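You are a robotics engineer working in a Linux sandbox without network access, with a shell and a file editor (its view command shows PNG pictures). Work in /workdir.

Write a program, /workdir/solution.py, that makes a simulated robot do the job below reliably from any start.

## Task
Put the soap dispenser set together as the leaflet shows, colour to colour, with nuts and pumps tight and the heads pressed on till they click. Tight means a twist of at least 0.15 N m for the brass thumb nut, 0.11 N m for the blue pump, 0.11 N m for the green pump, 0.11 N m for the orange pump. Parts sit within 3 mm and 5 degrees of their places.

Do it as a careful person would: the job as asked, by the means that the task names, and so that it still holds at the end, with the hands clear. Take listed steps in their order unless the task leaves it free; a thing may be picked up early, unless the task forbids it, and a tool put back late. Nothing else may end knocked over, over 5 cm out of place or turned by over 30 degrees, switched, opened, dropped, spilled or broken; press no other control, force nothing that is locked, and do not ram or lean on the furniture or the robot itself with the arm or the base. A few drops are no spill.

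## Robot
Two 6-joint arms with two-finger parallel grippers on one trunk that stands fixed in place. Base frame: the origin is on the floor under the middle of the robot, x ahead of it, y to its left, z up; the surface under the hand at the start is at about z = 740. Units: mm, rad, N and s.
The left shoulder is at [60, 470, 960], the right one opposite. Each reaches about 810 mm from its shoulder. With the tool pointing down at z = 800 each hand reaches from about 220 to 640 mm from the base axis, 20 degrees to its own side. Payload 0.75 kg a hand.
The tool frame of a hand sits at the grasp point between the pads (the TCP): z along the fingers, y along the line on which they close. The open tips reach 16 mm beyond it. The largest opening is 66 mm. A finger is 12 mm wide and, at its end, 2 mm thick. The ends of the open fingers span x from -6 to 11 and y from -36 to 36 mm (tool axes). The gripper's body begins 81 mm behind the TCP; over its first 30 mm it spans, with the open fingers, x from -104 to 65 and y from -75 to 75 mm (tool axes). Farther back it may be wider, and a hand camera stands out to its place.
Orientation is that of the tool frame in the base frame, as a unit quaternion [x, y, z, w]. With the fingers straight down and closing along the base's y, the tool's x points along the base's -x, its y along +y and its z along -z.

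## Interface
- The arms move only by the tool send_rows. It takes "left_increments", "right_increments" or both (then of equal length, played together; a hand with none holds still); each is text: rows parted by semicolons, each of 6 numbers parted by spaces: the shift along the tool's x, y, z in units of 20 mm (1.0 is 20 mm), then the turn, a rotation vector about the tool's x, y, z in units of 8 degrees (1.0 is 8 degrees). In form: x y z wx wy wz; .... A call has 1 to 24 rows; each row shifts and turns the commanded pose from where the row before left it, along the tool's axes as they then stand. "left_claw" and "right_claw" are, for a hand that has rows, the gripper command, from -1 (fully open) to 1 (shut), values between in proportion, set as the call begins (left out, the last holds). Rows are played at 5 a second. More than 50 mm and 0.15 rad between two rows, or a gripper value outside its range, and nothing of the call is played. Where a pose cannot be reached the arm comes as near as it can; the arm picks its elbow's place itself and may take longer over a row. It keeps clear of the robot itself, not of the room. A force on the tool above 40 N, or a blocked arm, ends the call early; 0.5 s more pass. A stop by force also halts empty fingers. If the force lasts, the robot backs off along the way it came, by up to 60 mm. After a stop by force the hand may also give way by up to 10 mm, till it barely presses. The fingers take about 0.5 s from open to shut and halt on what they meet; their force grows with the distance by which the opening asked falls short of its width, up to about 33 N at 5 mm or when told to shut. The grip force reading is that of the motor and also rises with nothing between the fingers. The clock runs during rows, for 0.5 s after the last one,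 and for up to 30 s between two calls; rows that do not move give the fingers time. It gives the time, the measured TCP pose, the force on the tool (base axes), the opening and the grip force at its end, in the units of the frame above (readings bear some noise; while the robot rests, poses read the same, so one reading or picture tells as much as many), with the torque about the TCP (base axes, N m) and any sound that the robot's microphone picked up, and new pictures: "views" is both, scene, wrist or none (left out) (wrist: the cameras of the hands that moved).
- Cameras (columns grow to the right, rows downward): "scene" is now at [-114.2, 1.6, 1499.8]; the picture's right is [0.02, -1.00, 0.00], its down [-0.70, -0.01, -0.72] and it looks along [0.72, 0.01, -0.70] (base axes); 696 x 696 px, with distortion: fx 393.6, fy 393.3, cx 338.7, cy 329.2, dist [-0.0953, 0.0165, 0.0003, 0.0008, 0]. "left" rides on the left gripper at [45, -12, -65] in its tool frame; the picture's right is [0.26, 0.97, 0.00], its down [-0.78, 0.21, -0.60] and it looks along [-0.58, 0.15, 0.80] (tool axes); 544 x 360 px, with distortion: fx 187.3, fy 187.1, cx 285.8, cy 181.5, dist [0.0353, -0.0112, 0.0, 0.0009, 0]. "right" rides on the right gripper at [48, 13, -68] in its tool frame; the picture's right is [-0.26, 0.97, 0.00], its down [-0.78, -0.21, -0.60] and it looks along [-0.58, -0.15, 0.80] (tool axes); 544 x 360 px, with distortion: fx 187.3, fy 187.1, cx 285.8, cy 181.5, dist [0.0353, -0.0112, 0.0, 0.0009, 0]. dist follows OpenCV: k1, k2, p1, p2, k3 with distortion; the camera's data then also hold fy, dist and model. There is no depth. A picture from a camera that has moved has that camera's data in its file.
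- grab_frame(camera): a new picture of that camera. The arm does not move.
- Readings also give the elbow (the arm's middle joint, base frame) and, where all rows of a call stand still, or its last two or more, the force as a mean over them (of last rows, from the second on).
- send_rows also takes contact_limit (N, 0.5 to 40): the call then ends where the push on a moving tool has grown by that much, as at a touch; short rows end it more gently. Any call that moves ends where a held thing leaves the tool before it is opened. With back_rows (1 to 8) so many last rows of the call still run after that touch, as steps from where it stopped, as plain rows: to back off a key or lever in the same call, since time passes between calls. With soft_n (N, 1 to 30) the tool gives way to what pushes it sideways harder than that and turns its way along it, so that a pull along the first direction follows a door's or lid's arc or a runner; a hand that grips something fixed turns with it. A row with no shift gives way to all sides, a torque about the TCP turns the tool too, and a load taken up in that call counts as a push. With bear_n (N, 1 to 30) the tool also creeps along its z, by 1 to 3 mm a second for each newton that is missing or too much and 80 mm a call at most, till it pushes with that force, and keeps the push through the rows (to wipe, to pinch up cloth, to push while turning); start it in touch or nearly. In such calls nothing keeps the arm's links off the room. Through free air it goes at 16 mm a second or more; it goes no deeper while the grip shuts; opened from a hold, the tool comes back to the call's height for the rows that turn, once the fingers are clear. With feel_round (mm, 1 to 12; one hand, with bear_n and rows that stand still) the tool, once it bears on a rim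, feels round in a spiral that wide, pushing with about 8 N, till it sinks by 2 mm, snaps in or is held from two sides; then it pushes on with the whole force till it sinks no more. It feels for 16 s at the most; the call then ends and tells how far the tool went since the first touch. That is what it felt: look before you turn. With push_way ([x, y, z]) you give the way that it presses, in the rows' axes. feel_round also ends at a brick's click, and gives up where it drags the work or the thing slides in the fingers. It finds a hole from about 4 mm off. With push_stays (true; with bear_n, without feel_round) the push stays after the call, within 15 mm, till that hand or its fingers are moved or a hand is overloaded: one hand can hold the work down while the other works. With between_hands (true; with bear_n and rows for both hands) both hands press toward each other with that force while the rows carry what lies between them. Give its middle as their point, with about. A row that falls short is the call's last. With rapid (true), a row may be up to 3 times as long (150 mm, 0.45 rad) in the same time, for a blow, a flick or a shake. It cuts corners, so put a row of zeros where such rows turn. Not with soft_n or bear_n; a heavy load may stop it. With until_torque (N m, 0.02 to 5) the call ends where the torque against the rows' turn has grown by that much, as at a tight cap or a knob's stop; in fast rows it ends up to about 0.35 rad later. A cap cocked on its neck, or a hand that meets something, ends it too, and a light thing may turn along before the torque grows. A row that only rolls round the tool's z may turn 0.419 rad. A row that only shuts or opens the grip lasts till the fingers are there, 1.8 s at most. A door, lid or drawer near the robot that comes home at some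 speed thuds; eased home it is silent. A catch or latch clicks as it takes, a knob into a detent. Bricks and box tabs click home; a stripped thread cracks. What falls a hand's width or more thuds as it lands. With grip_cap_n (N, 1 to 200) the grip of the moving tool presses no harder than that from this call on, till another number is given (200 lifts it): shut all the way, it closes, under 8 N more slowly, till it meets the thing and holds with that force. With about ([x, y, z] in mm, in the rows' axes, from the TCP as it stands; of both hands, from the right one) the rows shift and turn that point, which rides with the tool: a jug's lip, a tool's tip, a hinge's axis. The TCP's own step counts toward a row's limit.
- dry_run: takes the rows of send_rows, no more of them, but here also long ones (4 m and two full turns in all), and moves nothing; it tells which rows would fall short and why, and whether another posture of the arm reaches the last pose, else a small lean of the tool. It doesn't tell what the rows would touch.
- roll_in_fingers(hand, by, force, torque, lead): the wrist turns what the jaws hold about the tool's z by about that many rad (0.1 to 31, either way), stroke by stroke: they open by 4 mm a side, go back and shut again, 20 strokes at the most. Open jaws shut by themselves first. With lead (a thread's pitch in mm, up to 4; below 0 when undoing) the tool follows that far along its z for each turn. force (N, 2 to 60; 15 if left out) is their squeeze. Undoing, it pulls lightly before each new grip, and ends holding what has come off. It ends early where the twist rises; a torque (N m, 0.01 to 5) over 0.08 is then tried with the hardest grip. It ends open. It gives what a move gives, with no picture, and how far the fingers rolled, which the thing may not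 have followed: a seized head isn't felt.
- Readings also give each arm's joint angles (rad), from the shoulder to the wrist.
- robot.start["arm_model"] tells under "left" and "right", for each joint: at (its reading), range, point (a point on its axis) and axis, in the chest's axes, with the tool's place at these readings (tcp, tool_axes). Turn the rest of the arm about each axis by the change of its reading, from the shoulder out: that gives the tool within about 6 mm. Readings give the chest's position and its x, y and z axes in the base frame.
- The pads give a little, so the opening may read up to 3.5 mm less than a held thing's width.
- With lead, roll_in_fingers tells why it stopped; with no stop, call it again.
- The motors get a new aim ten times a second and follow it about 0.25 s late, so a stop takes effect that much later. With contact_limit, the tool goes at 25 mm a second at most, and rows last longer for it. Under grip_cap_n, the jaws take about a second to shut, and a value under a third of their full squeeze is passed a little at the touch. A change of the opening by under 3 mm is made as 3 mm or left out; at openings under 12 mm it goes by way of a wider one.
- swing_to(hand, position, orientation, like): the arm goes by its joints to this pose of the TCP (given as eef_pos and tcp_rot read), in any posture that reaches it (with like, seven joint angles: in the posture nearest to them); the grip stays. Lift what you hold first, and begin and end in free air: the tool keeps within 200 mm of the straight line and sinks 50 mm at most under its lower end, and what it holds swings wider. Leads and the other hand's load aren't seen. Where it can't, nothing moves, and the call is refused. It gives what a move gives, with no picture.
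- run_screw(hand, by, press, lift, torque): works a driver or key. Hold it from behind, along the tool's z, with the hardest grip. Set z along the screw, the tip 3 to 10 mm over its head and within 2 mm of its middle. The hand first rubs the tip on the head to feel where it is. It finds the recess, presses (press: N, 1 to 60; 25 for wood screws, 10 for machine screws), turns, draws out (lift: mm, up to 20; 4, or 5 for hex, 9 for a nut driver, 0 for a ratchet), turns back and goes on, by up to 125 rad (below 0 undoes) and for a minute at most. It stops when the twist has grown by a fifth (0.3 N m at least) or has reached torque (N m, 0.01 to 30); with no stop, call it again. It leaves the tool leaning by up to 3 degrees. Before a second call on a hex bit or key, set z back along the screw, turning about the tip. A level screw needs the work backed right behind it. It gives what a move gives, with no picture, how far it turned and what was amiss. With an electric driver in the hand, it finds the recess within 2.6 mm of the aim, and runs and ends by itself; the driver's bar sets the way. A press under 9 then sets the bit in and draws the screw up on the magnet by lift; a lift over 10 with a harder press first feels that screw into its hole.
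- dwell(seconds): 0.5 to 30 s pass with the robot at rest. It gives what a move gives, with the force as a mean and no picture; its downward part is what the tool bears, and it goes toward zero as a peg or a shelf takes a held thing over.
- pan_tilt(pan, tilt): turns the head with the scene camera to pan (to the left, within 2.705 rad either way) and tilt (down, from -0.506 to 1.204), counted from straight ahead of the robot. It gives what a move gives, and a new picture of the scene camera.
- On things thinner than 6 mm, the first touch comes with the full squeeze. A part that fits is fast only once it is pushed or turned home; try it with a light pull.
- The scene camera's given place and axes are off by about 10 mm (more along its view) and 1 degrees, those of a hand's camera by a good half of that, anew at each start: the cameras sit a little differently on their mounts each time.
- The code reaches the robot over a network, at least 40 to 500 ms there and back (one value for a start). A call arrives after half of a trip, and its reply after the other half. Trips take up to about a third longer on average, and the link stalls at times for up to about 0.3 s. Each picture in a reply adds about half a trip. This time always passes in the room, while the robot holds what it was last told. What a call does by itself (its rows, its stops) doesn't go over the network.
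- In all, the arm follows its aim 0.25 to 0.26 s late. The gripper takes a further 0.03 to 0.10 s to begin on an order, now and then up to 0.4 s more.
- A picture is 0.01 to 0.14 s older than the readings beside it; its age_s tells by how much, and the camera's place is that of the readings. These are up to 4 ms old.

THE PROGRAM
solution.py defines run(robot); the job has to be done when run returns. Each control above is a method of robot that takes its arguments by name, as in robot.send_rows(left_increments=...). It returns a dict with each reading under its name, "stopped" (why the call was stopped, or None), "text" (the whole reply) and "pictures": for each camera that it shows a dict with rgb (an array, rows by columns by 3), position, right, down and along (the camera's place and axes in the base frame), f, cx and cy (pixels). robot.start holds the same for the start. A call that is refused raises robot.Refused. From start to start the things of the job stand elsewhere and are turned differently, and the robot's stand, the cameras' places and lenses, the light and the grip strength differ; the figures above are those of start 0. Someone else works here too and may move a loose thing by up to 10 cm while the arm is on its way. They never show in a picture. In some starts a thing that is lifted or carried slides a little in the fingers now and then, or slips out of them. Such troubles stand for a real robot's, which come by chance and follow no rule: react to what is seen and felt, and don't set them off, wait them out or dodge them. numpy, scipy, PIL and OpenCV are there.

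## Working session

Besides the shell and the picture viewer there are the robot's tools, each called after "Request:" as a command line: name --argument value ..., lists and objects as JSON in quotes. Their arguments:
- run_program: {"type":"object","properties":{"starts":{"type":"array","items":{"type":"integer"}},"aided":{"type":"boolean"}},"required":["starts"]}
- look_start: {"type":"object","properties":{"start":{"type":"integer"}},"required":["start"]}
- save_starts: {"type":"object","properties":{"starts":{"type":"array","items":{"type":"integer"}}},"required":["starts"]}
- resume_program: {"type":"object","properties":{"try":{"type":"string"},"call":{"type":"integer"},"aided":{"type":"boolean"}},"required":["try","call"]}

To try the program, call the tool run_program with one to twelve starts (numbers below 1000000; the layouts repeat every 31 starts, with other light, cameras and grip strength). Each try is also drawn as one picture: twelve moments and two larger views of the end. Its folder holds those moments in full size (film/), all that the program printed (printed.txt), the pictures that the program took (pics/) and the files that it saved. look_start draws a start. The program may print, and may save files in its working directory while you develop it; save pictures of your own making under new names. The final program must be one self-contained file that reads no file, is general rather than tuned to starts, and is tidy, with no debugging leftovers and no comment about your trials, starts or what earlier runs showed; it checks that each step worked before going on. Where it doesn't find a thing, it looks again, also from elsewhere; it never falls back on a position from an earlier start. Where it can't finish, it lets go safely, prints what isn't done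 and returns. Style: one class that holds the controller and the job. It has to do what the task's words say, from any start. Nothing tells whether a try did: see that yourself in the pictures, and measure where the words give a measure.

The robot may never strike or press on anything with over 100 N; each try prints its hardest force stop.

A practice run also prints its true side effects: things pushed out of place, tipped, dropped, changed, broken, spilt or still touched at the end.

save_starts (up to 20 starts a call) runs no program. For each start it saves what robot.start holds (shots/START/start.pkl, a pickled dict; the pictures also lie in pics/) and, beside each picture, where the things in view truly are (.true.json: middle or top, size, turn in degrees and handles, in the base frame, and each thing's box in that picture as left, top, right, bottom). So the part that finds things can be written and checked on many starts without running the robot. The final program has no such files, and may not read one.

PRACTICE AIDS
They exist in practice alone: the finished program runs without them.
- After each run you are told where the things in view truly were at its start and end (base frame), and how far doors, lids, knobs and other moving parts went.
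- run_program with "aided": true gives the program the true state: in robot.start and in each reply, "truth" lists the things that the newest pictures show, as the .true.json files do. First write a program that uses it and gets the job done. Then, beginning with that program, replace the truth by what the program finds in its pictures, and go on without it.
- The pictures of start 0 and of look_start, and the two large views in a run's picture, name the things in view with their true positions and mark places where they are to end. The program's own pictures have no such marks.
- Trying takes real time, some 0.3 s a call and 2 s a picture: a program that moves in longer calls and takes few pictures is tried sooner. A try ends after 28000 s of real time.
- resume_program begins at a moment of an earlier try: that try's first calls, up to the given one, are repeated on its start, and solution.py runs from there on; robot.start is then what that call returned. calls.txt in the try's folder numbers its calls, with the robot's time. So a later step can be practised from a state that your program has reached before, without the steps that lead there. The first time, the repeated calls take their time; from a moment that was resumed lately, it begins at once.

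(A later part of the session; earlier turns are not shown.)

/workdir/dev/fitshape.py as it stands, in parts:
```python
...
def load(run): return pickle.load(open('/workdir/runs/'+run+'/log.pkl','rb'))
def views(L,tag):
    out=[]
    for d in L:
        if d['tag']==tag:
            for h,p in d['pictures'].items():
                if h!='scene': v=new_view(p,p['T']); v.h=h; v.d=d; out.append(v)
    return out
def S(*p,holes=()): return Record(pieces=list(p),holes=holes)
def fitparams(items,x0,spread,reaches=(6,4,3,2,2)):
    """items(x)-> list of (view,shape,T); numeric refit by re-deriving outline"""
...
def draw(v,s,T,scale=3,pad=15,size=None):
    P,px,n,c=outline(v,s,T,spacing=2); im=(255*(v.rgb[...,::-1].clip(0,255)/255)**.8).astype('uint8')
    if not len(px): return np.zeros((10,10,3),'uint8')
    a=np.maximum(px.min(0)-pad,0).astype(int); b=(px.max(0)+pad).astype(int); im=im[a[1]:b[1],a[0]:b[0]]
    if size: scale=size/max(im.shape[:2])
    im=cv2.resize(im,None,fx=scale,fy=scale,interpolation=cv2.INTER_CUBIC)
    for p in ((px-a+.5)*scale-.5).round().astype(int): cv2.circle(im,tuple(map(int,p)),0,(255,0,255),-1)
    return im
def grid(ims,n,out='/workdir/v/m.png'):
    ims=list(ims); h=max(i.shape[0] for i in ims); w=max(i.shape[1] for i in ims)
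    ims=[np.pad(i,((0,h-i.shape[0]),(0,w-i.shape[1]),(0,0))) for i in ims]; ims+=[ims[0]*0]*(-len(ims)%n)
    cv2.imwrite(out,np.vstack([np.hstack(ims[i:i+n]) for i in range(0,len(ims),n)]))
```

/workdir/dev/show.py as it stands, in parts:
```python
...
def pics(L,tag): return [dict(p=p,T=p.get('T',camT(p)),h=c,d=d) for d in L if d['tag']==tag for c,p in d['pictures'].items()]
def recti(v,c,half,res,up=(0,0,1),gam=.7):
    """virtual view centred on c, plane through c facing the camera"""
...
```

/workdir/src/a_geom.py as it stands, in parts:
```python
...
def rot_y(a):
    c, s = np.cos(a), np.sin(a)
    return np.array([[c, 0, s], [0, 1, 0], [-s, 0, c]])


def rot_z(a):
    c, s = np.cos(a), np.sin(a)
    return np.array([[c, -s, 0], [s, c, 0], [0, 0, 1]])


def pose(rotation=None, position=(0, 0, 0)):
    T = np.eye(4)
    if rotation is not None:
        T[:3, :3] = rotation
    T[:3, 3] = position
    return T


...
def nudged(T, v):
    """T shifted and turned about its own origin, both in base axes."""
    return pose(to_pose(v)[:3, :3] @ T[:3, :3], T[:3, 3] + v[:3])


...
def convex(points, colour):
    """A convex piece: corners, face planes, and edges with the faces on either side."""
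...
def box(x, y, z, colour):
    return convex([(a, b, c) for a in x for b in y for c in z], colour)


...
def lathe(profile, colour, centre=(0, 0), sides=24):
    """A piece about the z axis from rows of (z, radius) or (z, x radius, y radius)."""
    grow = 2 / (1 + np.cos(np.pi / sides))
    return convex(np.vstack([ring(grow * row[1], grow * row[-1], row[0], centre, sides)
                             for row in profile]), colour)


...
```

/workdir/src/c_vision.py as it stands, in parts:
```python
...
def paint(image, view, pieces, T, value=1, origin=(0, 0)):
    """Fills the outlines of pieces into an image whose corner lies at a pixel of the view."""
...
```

```bash
cd /workdir && cat dev/kin.py dev/cal.py dev/ctl.py
```

```text
import numpy as np
from scipy.spatial.transform import Rotation as Rot
SGN={'left':-1.0,'right':1.0}
SH={'left':np.array([60.,470,960]),'right':np.array([60.,-470,960])}
L1=np.hypot(60,300); A1=np.arctan2(60,300); L2=300.; L3=199.7
LIM=np.array([[-3.054,3.054],[-1.815,1.2217],[0.035,3.1067],[-3.054,3.054],[-1.8326,2.199],[-3.054,3.054]])
def rx(a): c,s=np.cos(a),np.sin(a); return np.array([[1,0,0],[0,c,-s],[0,s,c]])
def ry(a): c,s=np.cos(a),np.sin(a); return np.array([[c,0,s],[0,1,0],[-s,0,c]])
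def rz(a): c,s=np.cos(a),np.sin(a); return np.array([[c,-s,0],[s,c,0],[0,0,1]])
def pose(R,p):
    T=np.eye(4); T[:3,:3]=R; T[:3,3]=p; return T
def q6(q): return np.delete(np.array(q,float),2)
def q7(q): return list(np.insert(np.array(q,float),2,0.0))
def fk(h,q):
    s=SGN[h]
    R=rz(s*q[0])@ry(q[1]); e=SH[h]+R@[60,0,300]
    R=R@ry(q[2]); w=e+R@[0,0,L2]
    R=R@rz(s*q[3])@ry(q[4])@rz(s*q[5])
    return pose(R,w+R@[0,0,L3])
def ik(h,T):
    s=SGN[h]; w=T[:3,3]-L3*T[:3,2]-SH[h]
    az=np.arctan2(w[1],w[0]); r=np.hypot(w[0],w[1]); d=np.linalg.norm(w)
    c=(d*d-L1*L1-L2*L2)/(2*L1*L2)
    if abs(c)>1: return []
    b=np.arccos(c)
    a=np.arctan2(r,w[2])-np.arctan2(L2*np.sin(b),L1+L2*np.cos(b))
    q1=a-A1; q2=b+A1
    M=(rz(az)@ry(q1+q2)).T@T[:3,:3]
    out=[]
    for f in (1,-1):
        q4=f*np.arccos(np.clip(M[2,2],-1,1)); q3=np.arctan2(f*M[1,2],f*M[0,2]); q5=np.arctan2(f*M[2,1],-f*M[2,0])
        q=np.array([s*az,q1,q2,s*q3,q4,s*q5])
        if np.all(q>=LIM[:,0]) and np.all(q<=LIM[:,1]): out.append(q)
    return out
def tool(az,tilt,roll=0.):
    """tool leaning by tilt from straight down toward azimuth az; roll about its z (deg)"""
    a,t,r=np.radians([az,tilt,roll])
    return rz(a)@ry(np.pi-t)@rz(r)
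def chain(h,q):
    """joint points, axes and link frames"""
    s=SGN[h]; R0=rz(s*q[0]); R1=R0@ry(q[1]); e=SH[h]+R1@[60,0,300]; R2=R1@ry(q[2]); w=e+R2@[0,0,L2]
    R3=R2@rz(s*q[3]); R4=R3@ry(q[4]); R5=R4@rz(s*q[5])
    return np.array([SH[h],SH[h],e,w,w,w]),np.array([s*R0[:,2],R0[:,1],R1[:,1],s*R2[:,2],R3[:,1],s*R4[:,2]]),(R1,R2,R3,R4,R5),e,w
def jac(h,q):
    P,A,Rs,e,w=chain(h,q); t=w+Rs[4]@[0,0,L3]
    return np.vstack([np.cross(A,t-P).T,A.T])
def grav(h,q):
    """torque of gravity about each joint, N m"""
    P,A,(R1,R2,R3,R4,R5),e,w=chain(h,q)
    ms=[(1,.79,SH[h]+R1@[21,0,206]),(2,.32,e+R2@[0,0,106]),(3,.41,e+R2@[0,0,251]),(4,.115,w+R4@[0,0,47]),(5,.6,w+R5@[-22,0,120])]
    t=np.zeros(6)
    for k,m,c in ms: t[:k+1]+=np.sum(A[:k+1]*np.cross(c-P[:k+1],[0,0,-9.81*m]),1)/1000
    return t
CAL={(2, 'left'): ([0.01424, 0.00331, -0.00462, -0.04458, 0.01064, 0.0307], [50.85174, -9.47526, -67.33751, -0.53817, -0.42028, 1.26222]), (2, 'right'): ([0.00712, -0.00635, 0.00437, -0.0144, -0.00917, -0.02183], [39.90605, 9.77195, -62.18018, -0.44446, -0.57816, 1.76152]), (3, 'left'): ([-0.00719, -0.00688, 0.01393, 0.02224, -0.02641, 0.0163], [46.94228, -15.52648, -72.21745, -0.55214, -0.41248, 1.26426]), (3, 'right'): ([-0.00638, -0.0087, 0.0112, 0.0182, -0.03288, -0.02069], [47.40795, 19.01844, -67.31453, -0.44794, -0.57754, 1.75972])}
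import pickle, time
np.set_printoptions(suppress=True,linewidth=200,precision=1)
inv=np.linalg.inv
def ex(v): return pose(Rot.from_rotvec(v[3:6]).as_matrix(),v[:3])
def lg(T): return np.r_[T[:3,3],Rot.from_matrix(T[:3,:3]).as_rotvec()]
def sh(T,d): T=T.copy(); T[:3,3]+=d; return T
LAG=np.array([.002,.014,.007,.002,.003,.002])
class C:
    def __init__(s,robot,start):
        s.r=robot; s.last=robot.start; s.log=[]
        s.off={h:np.array(CAL[start,h][0]) for h in SGN}; s.mount={h:ex(np.array(CAL[start,h][1])) for h in SGN}
        s.aim={h:s.qr(h) for h in SGN}; s.lag={h:np.zeros(6) for h in SGN}; s.goal={h:s.q(h) for h in SGN}; s.bias={h:np.zeros(6) for h in SGN}
        s.rec('start',robot.start)
    def qr(s,h): return q6(s.last[h+'_joint angles'])
    def q(s,h): return s.qr(h)+s.off[h]
    def T(s,h): return fk(h,s.q(h))
    def rec(s,tag,r):
        if 'left_eef_pos' in r: s.last=r
        d={k:v for k,v in r.items() if k!='arm_model'}; d['tag']=tag; d['Q']={h:s.q(h) for h in SGN}; d['mount']=s.mount; d['goal']=dict(s.goal); d['gap']={h:s.last[h+'_finger_gap'] for h in SGN}
        for c,p in (r.get('pictures') or {}).items():
            if c in SGN: p['T']=s.T(c)@s.mount[c]
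        s.log.append(d); return r
    def save(s): pickle.dump(s.log,open('log.pkl','wb'))
    def say(s,h,tag):
        r=s.last; G=fk(h,s.goal[h]); T=s.T(h); tq=np.array(r[h+'_ft_torque'])
        extra=[l for l in r['text'].split('\n') if not l.startswith(('left_','right_','chest','head pan','time','left joints','right joints'))]
        print('%5.1f'%r['time'],h[0],tag,T[:3,3],'e',T[:3,3]-G[:3,3],np.degrees(Rot.from_matrix(T[:3,:3]@G[:3,:3].T).as_rotvec()),'F',np.array(r[h+'_wrist_force']),'tz %.2f'%(tq@T[:3,2]),'gap',r[h+'_finger_gap'],r[h+'_finger_force'],r['stopped'] or '',*extra)
    def send(s,h,aims,tag='',claw=None,**k):
        P=[fk(h,a) for a in [s.aim[h]]+aims]; rows=[lg(inv(a)@b)/np.r_[[20]*3,[np.radians(8)]*3] for a,b in zip(P,P[1:])]
        if claw is not None: k[h+'_claw']=claw
        while rows:
            kk=dict(k)
            if len(rows)>24: kk.pop('views',None)
            r=s.r.send_rows(**{h+'_increments':'; '.join(' '.join('%.5f'%v for v in a) for a in rows[:24])},**kk); rows=rows[24:]; s.rec(tag,r)
        s.aim[h]=aims[-1]
        return r
    def play(s,h,qs,tag='',still=0,**k):
        aims=[]
        for q in qs:
            s.lag[h]=np.clip(s.lag[h]+10*(q-s.goal[h]),-LAG,LAG); s.goal[h]=q; aims.append(q-s.off[h]+s.lag[h]+s.bias[h])
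        return s.send(h,aims+[aims[-1]]*still,tag,**k)
    def near(s,h,T,q=None):
        c=ik(h,T); q=s.goal[h] if q is None else q
        if not c: raise RuntimeError('no ik '+str(T[:3,3]))
        return min(c,key=lambda a:np.abs(a-q).sum())
    def line(s,h,B,tag='',step=25,ang=.1,**k):
        A=fk(h,s.goal[h]); rv=Rot.from_matrix(A[:3,:3].T@B[:3,:3]).as_rotvec(); d=B[:3,3]-A[:3,3]
        n=int(max(1,np.ceil(np.linalg.norm(d)/step),np.ceil(np.linalg.norm(rv)/ang))); qs=[s.goal[h]]
        for i in range(1,n+1): qs.append(s.near(h,pose(A[:3,:3]@Rot.from_rotvec(rv*i/n).as_matrix(),A[:3,3]+d*i/n),qs[-1]))
        r=s.play(h,qs[1:],tag,**k)
        if tag: s.say(h,tag)
        return r
    def swing(s,h,B,tag='',like=None):
        q=s.near(h,B,like) if B.ndim==2 else B
        s.lag[h]=np.clip(s.lag[h]+10*(q-s.goal[h]),-LAG,LAG); s.goal[h]=q; s.bias[h]=np.zeros(6); s.aim[h]=q-s.off[h]+s.lag[h]; A=fk(h,s.aim[h])
        r=s.r.swing_to(hand=h,position=[float(v) for v in A[:3,3]],orientation=[float(v) for v in Rot.from_matrix(A[:3,:3]).as_quat()],like=[float(v) for v in q7(s.aim[h])])
        s.rec(tag,r)
        if tag: s.say(h,tag)
        return r
    def settle(s,h,tol=.8,tries=6,tag=''):
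        G=fk(h,s.goal[h]); hist=[]
        for i in range(tries+1):
            e=s.goal[h]-s.q(h); d=s.T(h)[:3,3]-G[:3,3]; hist.append(round(float(np.linalg.norm(d*[1,1,.6])),1))
            if hist[-1]<tol or i==tries: break
            new=np.clip(e/.002,-1,1)*LAG
            moving=(np.sign(e)==np.sign(s.lag[h]))|(np.abs(s.lag[h])<LAG*.5)
            s.bias[h]=s.bias[h]+np.clip(e,-.01,.01)*.5
            s.lag[h]=new
            s.send(h,[s.goal[h]-s.off[h]+s.lag[h]+s.bias[h]],'settle')
        if tag: s.say(h,tag+str(hist))
    def grip(s,h,gap,tag='',n=1,**k):
        r=s.send(h,[s.aim[h]]*n,tag,claw=float(np.clip(1-2*gap/66,-1,1)),**k)
        if tag: s.say(h,tag)
        return r
    def shot(s,cam,tag=''): return s.rec(tag,s.r.grab_frame(camera=cam))
    def truth(s,name,r=None): return [t for t in (r or s.r.start)['truth'] if t['name']==name]
def lookat(h,c,dist,az,tilt,roll,M):
    R=tool(az,tilt,roll); return pose(R,np.array(c)-R@M[:3,2]*dist-R@M[:3,3])
def azof(h,p): return np.degrees(np.arctan2(p[1]-SH[h][1],p[0]-60))
```

View /workdir/start0/pics/000_scene.png

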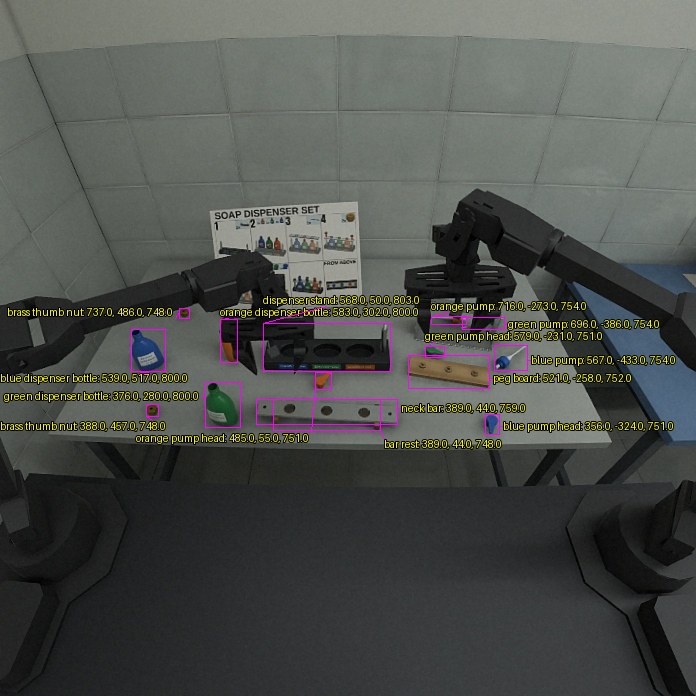

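```bash
cd /workdir && cat dev/e6.py && python3 - <<'E'
import json
for s in (2,3):
    import glob
    f=sorted(glob.glob(f'shots/{s}/pics/*scene.true.json'))[0]
    d=json.load(open(f))
    print(s)
    for t in (d if isinstance(d,list) else d.get('things',d)): print('  ',t)
E
```

```text
def run(robot):
    x=C(robot,3); L,R='left','right'
    try:
        global LAG
        LAG=LAG*1e-6
        def dry(h,T):
            A=fk(h,x.aim[h]); a=lg(inv(A)@T)/np.r_[[20]*3,[np.radians(8)]*3]
            return robot.dry_run(**{h+'_increments':' '.join('%.5f'%v for v in a)})
        x.swing(L,pose(tool(-10,0),[330,400,1050]))
        for (y,az) in ((-137,0),(-137,90),(-137,180),(-330,0),(-470,0)):
            x.swing(R,pose(tool(az,0),[330,y,930]))
            for X in (300,260,230,200,170):
                r=dry(R,pose(tool(az,0),[X,y,760])); print(y,az,X,r['text'].replace('\n',' | ')[:230])
        x.swing(R,pose(tool(10,0),[330,-400,1050]))
        def look(h,c,tag,lst):
            for dist,az,tilt,roll in lst:
                T=lookat(h,c,dist,azof(h,c)+az,tilt,roll,x.mount[h])
                U=sh(T,[0,0,max(1,930-T[2,3])])
                if not ik(h,T) or not ik(h,U): print('skip',tag,dist,az,tilt,roll); continue
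                try: x.swing(h,U); x.log[-1]['sw']=h; x.swing(h,T); x.log[-1]['sw']=h; x.shot(h,tag); x.swing(h,U); x.log[-1]['sw']=h
                except robot.Refused as e: print('refused',tag,dist,az,tilt,roll,e)
        look(R,[244,-137,754],'pump',[(130,0,0,0),(130,0,0,60),(130,0,0,-60),(125,0,30,170),(130,0,0,-150),(130,-60,0,0)])
        look(R,[358,-211,751],'head',[(115,0,0,0),(115,0,0,90),(115,0,0,-90),(115,0,30,170),(130,0,25,0)])
        look(R,[490,-335,794],'holder',[(230,0,0,0),(230,0,0,90),(230,0,0,-90),(230,0,30,170),(230,0,25,0),(230,40,25,0),(230,-40,25,0),(230,0,0,170)])
        x.swing(R,pose(tool(10,0),[330,-400,1050]))
        look(L,[682,298,748],'nut',[(115,0,25,0),(110,0,45,170),(115,30,35,0),(115,0,25,90),(115,0,25,-90)])
        look(L,[291,230,810],'bottle',[(170,0,0,0),(170,0,0,90),(170,0,0,-90),(160,0,30,170),(170,0,0,170),(170,-30,35,0),(170,30,35,0)])
        look(L,[468,143,850],'post',[(115,0,0,0),(115,0,25,0),(115,0,40,0),(115,0,10,90),(115,0,10,-90)])
        look(L,[468,85,770],'well',[(150,-20,0,0),(150,0,30,170)])
    finally: x.save()
2
   {'name': 'neck bar', 'centre': [313.0, 50.0, 759.0], 'size': [316.0, 42.0, 6.0], 'yaw': -90.0, 'tilt': 0, 'foot_top_z': [756.0, 762.0], 'box': [279, 352, 428, 388]}
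   {'name': 'blue dispenser bottle', 'centre': [396.0, 351.0, 800.0], 'size': [70.0, 48.0, 120.0], 'yaw': 3.0, 'tilt': 0, 'foot_top_z': [740.0, 860.0], 'box': [216, 290, 244, 338]}
   {'name': 'green dispenser bottle', 'centre': [271.0, 261.0, 800.0], 'size': [70.0, 48.0, 120.0], 'yaw': -144.0, 'tilt': 0, 'foot_top_z': [740.0, 860.0], 'box': [238, 342, 267, 390]}
   {'name': 'orange dispenser bottle', 'centre': [270.0, 388.0, 800.0], 'size': [70.0, 48.0, 120.0], 'yaw': 152.0, 'tilt': 0, 'foot_top_z': [740.0, 860.0], 'box': [178, 334, 213, 381]}
   {'name': 'brass thumb nut', 'centre': [453.0, 451.0, 748.0], 'size': [24.0, 24.0, 17.0], 'yaw': -121.0, 'tilt': 0, 'foot_top_z': [740.0, 757.0], 'box': [196, 297, 208, 308]}
   {'name': 'brass thumb nut', 'centre': [612.0, 96.0, 748.0], 'size': [24.0, 24.0, 17.0], 'yaw': 17.0, 'tilt': 0, 'foot_top_z': [740.0, 757.0], 'box': [346, 267, 356, 278]}
   {'name': 'blue pump', 'centre': [545.0, -73.0, 754.0], 'size': [30.0, 30.0, 136.0], 'yaw': -104.0, 'tilt': 88, 'foot_top_z': [736.0, 771.0], 'box': [388, 285, 440, 307]}
   {'name': 'blue pump head', 'centre': [264.0, -304.0, 751.0], 'size': [26.0, 49.0, 23.0], 'yaw': -155.0, 'tilt': 0, 'foot_top_z': [740.0, 763.0], 'box': [511, 403, 534, 418]}
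   {'name': 'green pump', 'centre': [229.0, -151.0, 746.0], 'size': [30.0, 30.0, 136.0], 'yaw': 72.0, 'tilt': 74, 'foot_top_z': [707.0, 785.0], 'box': [443, 392, 464, 425]}
   {'name': 'green pump head', 'centre': [408.0, -236.0, 751.0], 'size': [26.0, 49.0, 23.0], 'yaw': 3.0, 'tilt': 0, 'foot_top_z': [740.0, 763.0], 'box': [474, 344, 496, 357]}
   {'name': 'orange pump', 'centre': [378.0, -113.0, 755.0], 'size': [30.0, 30.0, 136.0], 'yaw': -130.0, 'tilt': 89, 'foot_top_z': [739.0, 771.0], 'box': [404, 337, 456, 373]}
   {'name': 'orange pump head', 'centre': [386.0, 111.0, 751.0], 'size': [26.0, 49.0, 23.0], 'yaw': -102.0, 'tilt': 0, 'foot_top_z': [740.0, 763.0], 'box': [325, 329, 339, 348]}
   {'name': 'pump holder', 'centre': [488.0, -270.0, 794.0], 'size': [210.0, 80.0, 108.0], 'yaw': -90.0, 'tilt': 0, 'foot_top_z': [740.0, 848.0], 'box': [451, 287, 558, 347]}
   {'name': 'peg board', 'centre': [348.0, -260.0, 752.0], 'size': [200.0, 60.0, 24.0], 'yaw': -90.0, 'tilt': 0, 'foot_top_z': [740.0, 764.0], 'box': [450, 358, 544, 396]}
   {'name': 'dispenser stand', 'centre': [468.0, 50.0, 803.0], 'size': [320.0, 85.0, 126.0], 'yaw': -90.0, 'tilt': 0, 'foot_top_z': [740.0, 865.0], 'box': [292, 276, 432, 341]}
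   {'name': 'bar rest', 'centre': [313.0, 50.0, 748.0], 'size': [240.0, 60.0, 16.0], 'yaw': -90.0, 'tilt': 0, 'foot_top_z': [740.0, 756.0], 'box': [296, 352, 410, 393]}
3
   {'name': 'neck bar', 'centre': [359.0, -2.0, 759.0], 'size': [316.0, 42.0, 6.0], 'yaw': -85.0, 'tilt': 0, 'foot_top_z': [756.0, 762.0], 'box': [272, 294, 424, 320]}
   {'name': 'blue dispenser bottle', 'centre': [385.0, 362.0, 800.0], 'size': [70.0, 48.0, 120.0], 'yaw': 165.0, 'tilt': 0, 'foot_top_z': [740.0, 860.0], 'box': [158, 259, 195, 310]}
   {'name': 'green dispenser bottle', 'centre': [291.0, 230.0, 800.0], 'size': [70.0, 48.0, 120.0], 'yaw': -59.0, 'tilt': 0, 'foot_top_z': [740.0, 860.0], 'box': [213, 300, 251, 347]}
   {'name': 'orange dispenser bottle', 'centre': [440.0, 453.0, 800.0], 'size': [70.0, 48.0, 120.0], 'yaw': 100.0, 'tilt': 0, 'foot_top_z': [740.0, 860.0], 'box': [122, 238, 163, 285]}
   {'name': 'brass thumb nut', 'centre': [561.0, 63.0, 748.0], 'size': [24.0, 24.0, 17.0], 'yaw': -33.0, 'tilt': 0, 'foot_top_z': [740.0, 757.0], 'box': [316, 230, 327, 242]}
   {'name': 'brass thumb nut', 'centre': [682.0, 298.0, 748.0], 'size': [24.0, 24.0, 17.0], 'yaw': -1.0, 'tilt': 0, 'foot_top_z': [740.0, 757.0], 'box': [227, 195, 232, 205]}
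   {'name': 'blue pump', 'centre': [467.0, -445.0, 754.0], 'size': [30.0, 30.0, 136.0], 'yaw': 159.0, 'tilt': 88, 'foot_top_z': [736.0, 771.0], 'box': [538, 255, 555, 298]}
   {'name': 'blue pump head', 'centre': [312.0, -312.0, 751.0], 'size': [26.0, 49.0, 23.0], 'yaw': 105.0, 'tilt': 0, 'foot_top_z': [740.0, 763.0], 'box': [492, 319, 507, 342]}
   {'name': 'green pump', 'centre': [244.0, -137.0, 754.0], 'size': [30.0, 30.0, 136.0], 'yaw': -105.0, 'tilt': 88, 'foot_top_z': [736.0, 771.0], 'box': [382, 345, 449, 369]}
   {'name': 'green pump head', 'centre': [581.0, -299.0, 751.0], 'size': [26.0, 49.0, 23.0], 'yaw': 99.0, 'tilt': 0, 'foot_top_z': [740.0, 763.0]}
   {'name': 'orange pump', 'centre': [448.0, -371.0, 758.0], 'size': [30.0, 30.0, 136.0], 'yaw': 114.0, 'tilt': 88, 'foot_top_z': [740.0, 775.0], 'box': [489, 264, 540, 289]}
   {'name': 'orange pump head', 'centre': [358.0, -211.0, 751.0], 'size': [26.0, 49.0, 23.0], 'yaw': 98.0, 'tilt': 0, 'foot_top_z': [740.0, 763.0], 'box': [442, 299, 456, 323]}
   {'name': 'bar rest', 'centre': [359.0, -2.0, 748.0], 'size': [240.0, 60.0, 16.0], 'yaw': -85.0, 'tilt': 0, 'foot_top_z': [740.0, 756.0], 'box': [290, 293, 406, 326]}
   {'name': 'dispenser stand', 'centre': [468.0, 0.0, 803.0], 'size': [320.0, 85.0, 126.0], 'yaw': -90.0, 'tilt': 0, 'foot_top_z': [740.0, 865.0], 'box': [274, 231, 422, 287]}
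   {'name': 'peg board', 'centre': [347.0, -324.0, 752.0], 'size': [200.0, 60.0, 24.0], 'yaw': -88.0, 'tilt': 0, 'foot_top_z': [740.0, 764.0], 'box': [451, 305, 549, 332]}
   {'name': 'pump holder', 'centre': [490.0, -335.0, 794.0], 'size': [210.0, 80.0, 108.0], 'yaw': -86.0, 'tilt': 0, 'foot_top_z': [740.0, 848.0], 'box': [446, 226, 560, 284]}
```

```bash
cd /workdir/dev && cat > f1.py <<'E'
from fitshape import *
V=[(s,v) for s in (2,3) for v in views(load(f'007_start{s}'),'gap') if v.d['gap'][v.h]>30]
def finger(p,gap):
    zt,xa,xb,yi,yo,xc,xd,yi2,yo2,xd2=p
    pts=[(xa,yi,zt),(xb,yi,zt),(xa,yo,zt),(xb,yo,zt),(xc,yi2,-30),(xd,yi2,-30),(xc,yo2,-30),(xd2,yo2,-30)]
    return [convex([(x,s*(gap/2+y),z) for x,y,z in pts],'dark') for s in (1,-1)]
keys=sorted({(s,v.h) for s,v in V})
for s,v in V:
    v.T=v.d['mount'][v.h]
    g=v.d['gap'][v.h]/2
    paint(v.hidden,v,[box((10,38),(k*(g+1),k*(g+28)),(-60,-36),None) for k in (1,-1)]+[box((-30,30),(k*(g),k*(g+28)),(-60,-29),None) for k in (1,-1)],np.eye(4))
def items(x): return [(v,S(*finger(x[:10],v.d['gap'][v.h])),pose(None,-x[10+3*keys.index((s,v.h)):][:3])) for s,v in V]
x,sd=fitparams(items,[16.5,-.5,9,0.2,2.2,-17,21,3,22,21]+[0]*12,[1,2,2,1,1,2,2,2,2,2]+[.5]*12,(6,5,4,3,2,2))
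print(x[:10],sd[:10]); print(keys,x[10:].reshape(-1,3))
grid([draw(*it,size=520) for it in items(x)[::3]][:4],2)
E
python3 f1.py
```

```text
med 0.26
[ 16.54   0.14   5.61   0.12   1.58 -19.25  21.     3.22  24.36  20.92] [0.36 0.29 0.37 0.09 0.96 0.36 2.   0.11 0.74 0.28]
[(2, 'left'), (2, 'right'), (3, 'left'), (3, 'right')] [[ 0.06 -0.12  0.25]
 [ 0.49 -0.31 -0.78]
 [-0.27  0.11  0.86]
 [ 0.19 -0.2  -0.36]]
```

View /workdir/v/m.png

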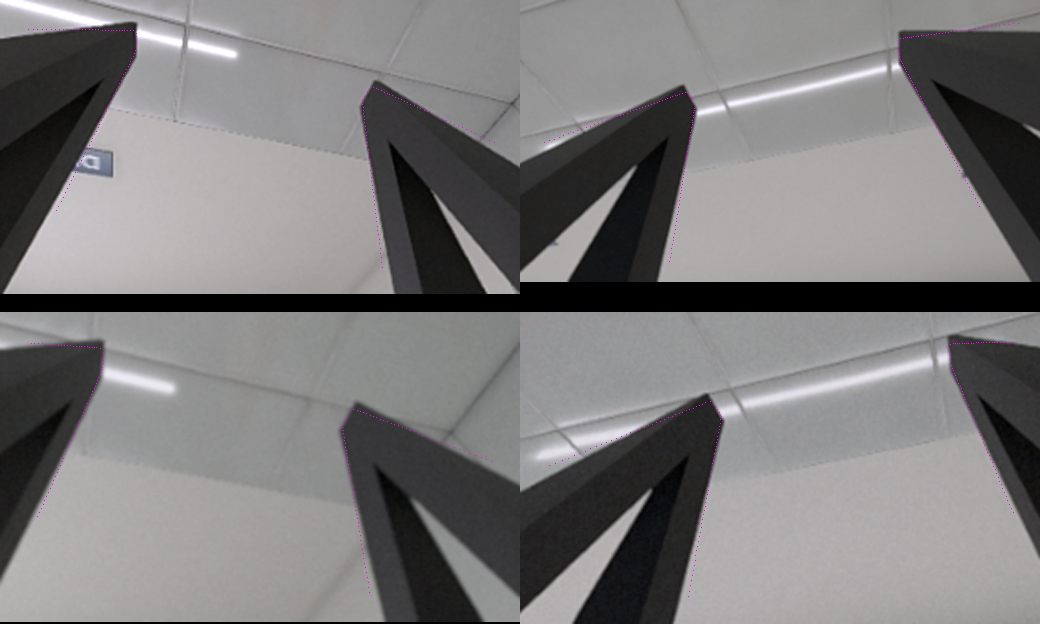

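```bash
cd /workdir/dev && cat > s1.py <<'E'
from show import *
L=load('009_start3')
ims=[recti(v,[244,-137,754],(85,40),.25,up=(np.cos(np.radians(-15)),np.sin(np.radians(-15)),0.01)) for v in pics(L,'pump')]
grid(ims,2)
E
python3 s1.py
```

```text
(no output)
```

View /workdir/v/m.png

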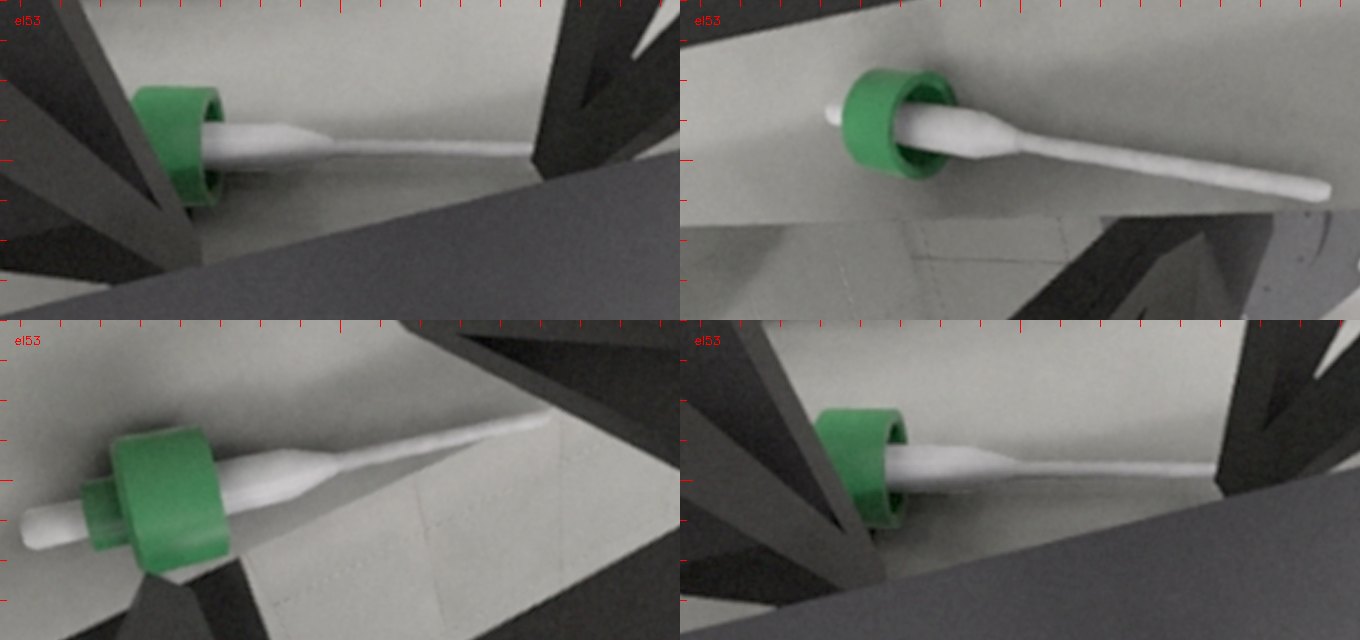

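```bash
cd /workdir/dev && cat >> fitshape.py <<'E'
def hide_fingers(v,gap=None):
    g=(v.d['gap'][v.h] if gap is None else gap)/2
    ps=[]
    for s in (1,-1):
        ps.append(convex([(x,s*(g+y),z) for z,xs,ys in ((17.5,(-1.5,9),(-.5,3)),(-30,(-20,23),(2,25)),(-58,(-30,25),(3,32))) for x in xs for y in ys],None))
        ps.append(box((10,36),(s*(g+1),s*(g+28)),(-60,-34),None))
    T=v.T; v.T=v.d['mount'][v.h]; paint(v.hidden,v,ps,np.eye(4)); v.T=T
    v.hidden=cv2.dilate(v.hidden,np.ones((5,5),'uint8')); return v
E
cat > s2.py <<'E'
from fitshape import *
L=load('009_start3')
V=[hide_fingers(v) for v in views(L,'pump')]
def pump(p):
    rc,hc,rf,hf,rs,hs,rb,zb,zt,rt,ze=p
    return S(lathe([(0,rc),(hc,rc)],'green'),lathe([(hc,rf),(hf,rf)],'green'),lathe([(hf,rs),(hs,rs)],'white'),lathe([(0,rb),(zb,rb),(zt,rt)],'white'),lathe([(zt,rt),(ze,rt)],'white'))
a=np.radians(-105); R0=rot_z(a)@rot_y(-np.radians(88)); T0=pose(R0,np.array([244,-137,754])+R0[:,2]*27)
n=11
def items(x): return [(v,pump(x[:n]),nudged(nudged(T0,x[n:n+6]),np.r_[x[n+6+3*i:][:3],0,0,0])) for i,v in enumerate(V)]
x,sd=fitparams(items,[15,21,8,29,4.5,41,6.5,-18,-30,2.5,-95]+[0]*(6+3*len(V)),[1,2,1,2,1,2,1,4,4,1,3]+[2]*3+[.03]*3+[.3]*3*len(V),(8,6,4,3,2,2))
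print(x[:n],sd[:n],x[n:n+6],sep='\n')
grid([draw(*it,size=520) for it in items(x)],2)
E
python3 s2.py
```

```text
med 0.19
[ 14.92  17.77   7.53  25.86   4.03  37.49   5.97 -18.62 -30.42   1.93 -97.09]
[0.1  0.22 0.25 0.23 0.14 0.28 0.07 0.35 4.   0.04 0.38]
[ 5.18  2.86 -1.11 -0.    0.02  0.01]
```

View /workdir/v/m.png

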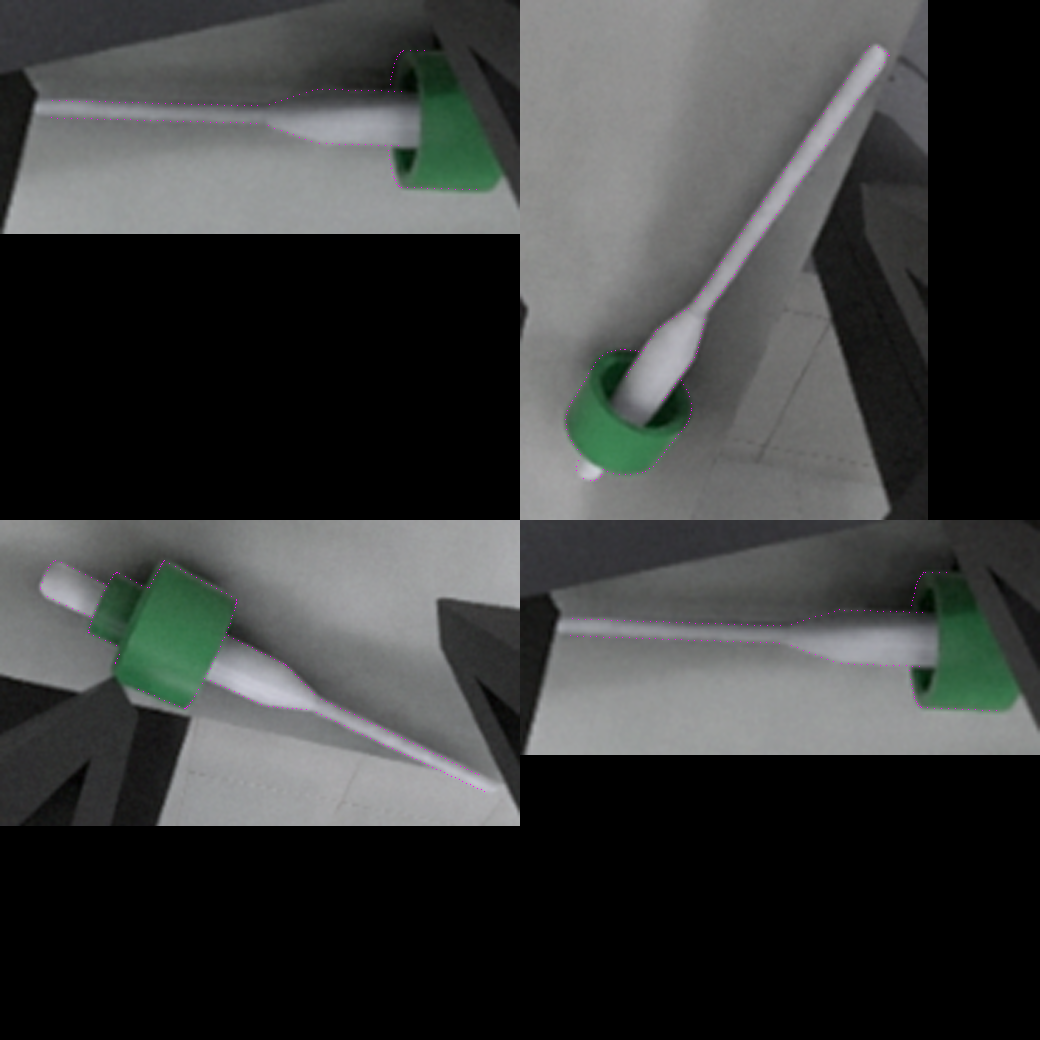

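```bash
cd /workdir/dev && cat > s1.py <<'E'
from show import *
L=load('009_start3')
for d in L:
    if d['tag']=='pump': print([t for t in d.get('truth',[]) if t['name']=='green pump'])
ims=[recti(v,[358,-211,751],(42,32),.2) for v in pics(L,'head')]+[recti(v,[682,298,748],(42,32),.2) for v in pics(L,'nut')]
grid(ims,3)
E
python3 s1.py
```

```text
[{'name': 'green pump', 'centre': [244.0, -137.0, 754.0], 'size': [30.0, 30.0, 136.0], 'yaw': -105.0, 'tilt': 88, 'foot_top_z': [736.0, 771.0]}]
[{'name': 'green pump', 'centre': [244.0, -137.0, 754.0], 'size': [30.0, 30.0, 136.0], 'yaw': -105.0, 'tilt': 88, 'foot_top_z': [736.0, 771.0]}]
[{'name': 'green pump', 'centre': [244.0, -137.0, 754.0], 'size': [30.0, 30.0, 136.0], 'yaw': -105.0, 'tilt': 88, 'foot_top_z': [736.0, 771.0]}]
[{'name': 'green pump', 'centre': [244.0, -137.0, 754.0], 'size': [30.0, 30.0, 136.0], 'yaw': -105.0, 'tilt': 88, 'foot_top_z': [736.0, 771.0]}]
```

View /workdir/v/m.png

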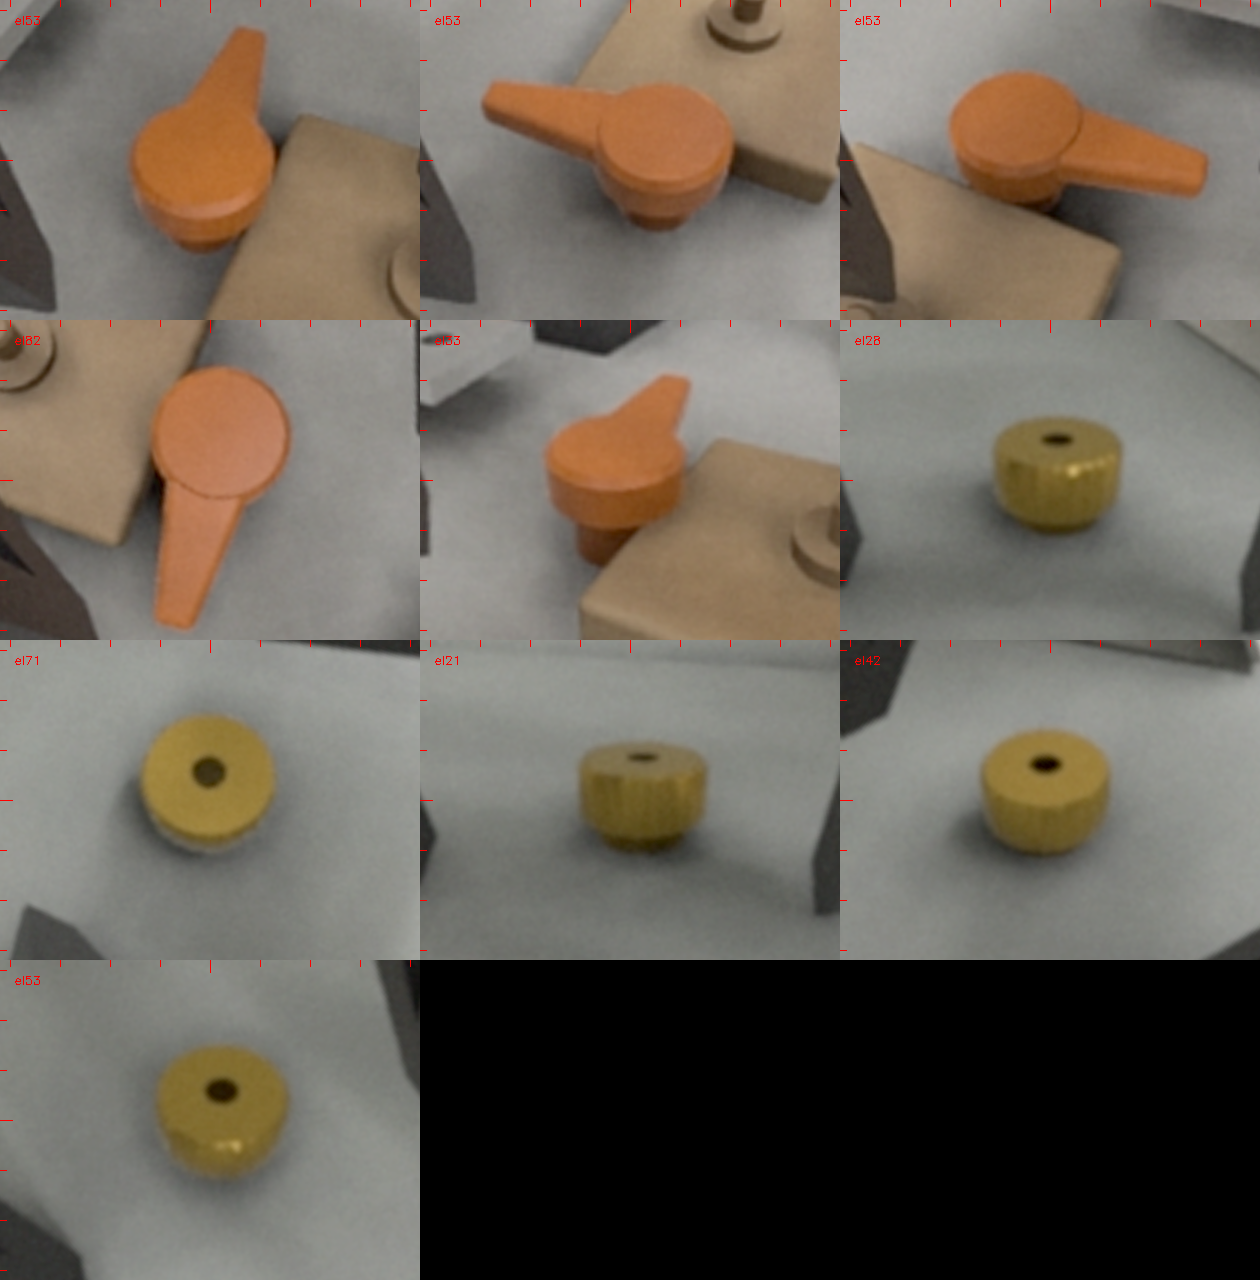

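```bash
cd /workdir/dev && cat > s2.py <<'E'
from fitshape import *
L=load('009_start3')
ims=[]
def go(tag,shape,T0,p0,sp,pose_sp=[3]*3+[1e-5,1e-5,.05]):
    V=[hide_fingers(v) for v in views(L,tag)]; n=len(p0)
    def items(x): return [(v,shape(x[:n]),nudged(nudged(T0,x[n:n+6]),np.r_[x[n+6+3*i:][:3],0,0,0])) for i,v in enumerate(V)]
    x,sd=fitparams(items,list(p0)+[0]*(6+3*len(V)),list(sp)+pose_sp+[.3]*3*len(V),(8,6,4,3,2,2))
    print(tag,x[:n],sd[:n],x[n:n+6],x[n+6:].reshape(-1,3),sep='\n'); ims.extend([draw(*it,size=300) for it in items(x)])
def head(p):
    rs,z0,rc,z1,rt,xe,w0,w1,za,zb,zc,zd=p
    return S(lathe([(0,rs),(z0,rs)],'orange'),lathe([(z0,rc),(z1,rc),(23,rt)],'orange'),convex([(x,s*w,z) for x,w,zs in ((8,w0,(za,zb)),(xe,w1,(zc,zd))) for s in (1,-1) for z in zs],'orange'))
R=rot_z(np.radians(98)); go('head',head,pose(R,np.array([358,-211,740])-R[:,0]*11.5),[7,11,13,21,11.5,36,7,3.5,13,21,15,20],[1,2,1,1,1,1,1,1,2,2,2,2])
R=rot_z(np.radians(98+180)); go('head',head,pose(R,np.array([358,-211,740])-R[:,0]*11.5),[7,11,13,21,11.5,36,7,3.5,13,21,15,20],[1,2,1,1,1,1,1,1,2,2,2,2])
def nut(p):
    rb,z0,r=p
    return S(lathe([(0,rb),(z0,rb)],'brass'),lathe([(z0,r),(17,r)],'brass'))
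go('nut',nut,pose(None,[682,298,740]),[8,5,12],[1,1,1],[3]*3+[1e-5]*3)
grid(ims,5)
E
python3 s2.py
```

```text
med 0.0
head
[ 7.   10.15 14.52 21.6  11.5  36.    7.25  3.5  12.61 20.42 15.   20.  ]
[1.   1.01 0.19 0.77 1.   1.   0.85 1.   1.08 1.12 2.   2.  ]
[-1.23  5.68  0.54 -0.   -0.    0.  ]
[[ 0.03 -0.04  0.01]
 [ 0.05 -0.09  0.09]
 [-0.01  0.02 -0.02]
 [-0.01  0.18  0.03]
 [-0.08 -0.01 -0.1 ]]
med 0.0
head
[ 7.16 10.79 13.01 20.9  11.66 36.06  7.07  3.94 13.07 20.17 14.79 20.18]
[0.44 0.99 0.43 0.89 0.65 1.   0.9  0.66 1.29 1.12 1.77 1.97]
[-0.22 -4.93  2.73  0.   -0.    0.  ]
[[-0.03 -0.01 -0.02]
 [-0.03 -0.03  0.02]
 [ 0.06 -0.02 -0.04]
 [-0.05 -0.    0.01]
 [ 0.05  0.01  0.05]]
med 0.21
nut
[ 7.63  6.27 12.18]
[0.21 0.2  0.05]
[ 1.6  -1.53 -0.99  0.   -0.    0.  ]
[[-0.15 -0.05 -0.22]
 [-0.25 -0.57  0.26]
 [ 0.14 -0.29  0.22]
 [-0.09  0.36 -0.64]
 [ 0.37  0.53  0.38]]
```

View /workdir/v/m.png

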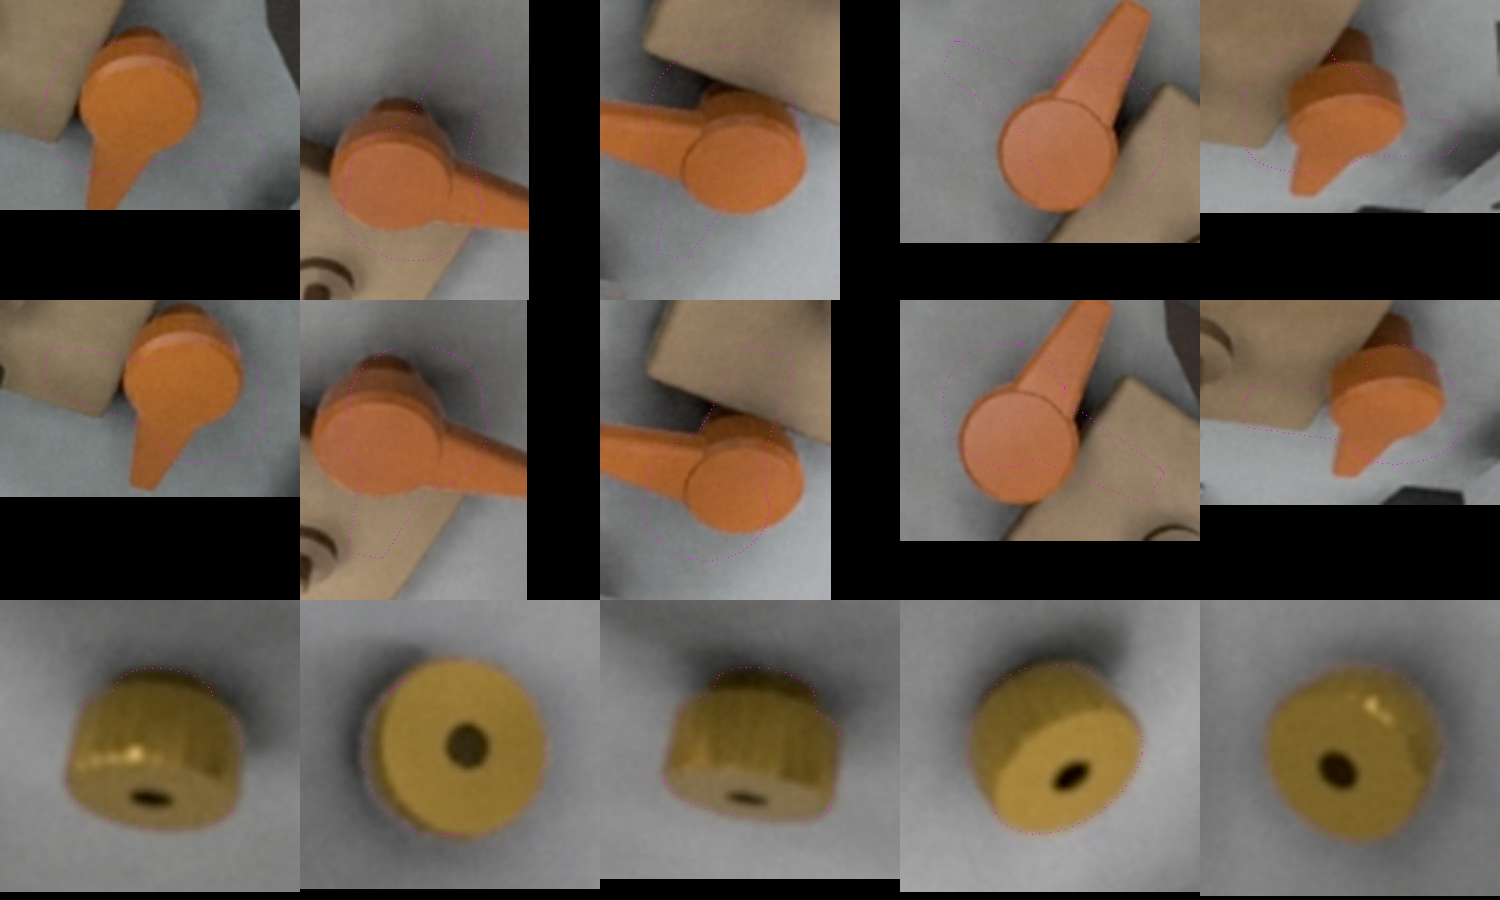

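```bash
cd /workdir/dev && python3 - <<'E'
s=open('s2.py').read()
a=s.index("R=rot_z(np.radians(98)); go"); 
s=s[:a]+'''R=rot_z(np.radians(8)); go('head',head,pose(R,np.array([358,-211,740])-R[:,0]*11.5),[7,11,13,21,11.5,36,7,3.5,13,21,15,20],[1,2,1,1,1,1,1,1,2,2,2,2])
def bottle(p):
    a,b,z1,z2,a2,b2,z3,a3,b3,z4,rn=p
    return S(lathe([(0,a,b),(z1,a,b),(z2,a2,b2),(z3,a3,b3),(z4,rn,rn)],'green',sides=32),lathe([(z4,rn),(120,rn)],'green'))
go('bottle',bottle,pose(rot_z(np.radians(-59)),[291,230,740]),[35,24,75,87,31,22,96,21,17,102,11],[1,1,5,1,4,4,1,4,4,4,1])
grid(ims,5)
'''
open('s2.py','w').write(s)
E
python3 s2.py
```

```text
med 0.15
head
[ 8.17 13.28 12.76 21.3  11.16 35.25  7.33  3.02 14.77 21.38 15.01 21.52]
[0.19 0.42 0.06 0.38 0.45 0.17 0.08 0.26 0.44 0.39 2.   0.45]
[ 4.87  0.55  0.09  0.   -0.    0.01]
[[-0.02 -0.34 -0.26]
 [ 0.37 -0.01  0.14]
 [ 0.3  -0.19 -0.22]
 [-0.58  0.12  0.32]
 [-0.03  0.42  0.02]]
med 0.09
bottle
[ 33.76  22.69  59.64  87.    31.    22.    96.03  21.02  17.49 102.23  10.9 ]
[0.2  0.23 2.05 1.   4.   4.   0.99 3.99 3.5  1.41 0.08]
[ 1.42 -0.89 -0.23 -0.   -0.    0.03]
[[ 0.28 -0.04  0.19]
 [ 0.04  0.07 -0.23]
 [ 0.77 -0.11  0.12]
 [ 0.03  0.47  0.21]
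 [-1.1  -0.4  -0.29]]
```

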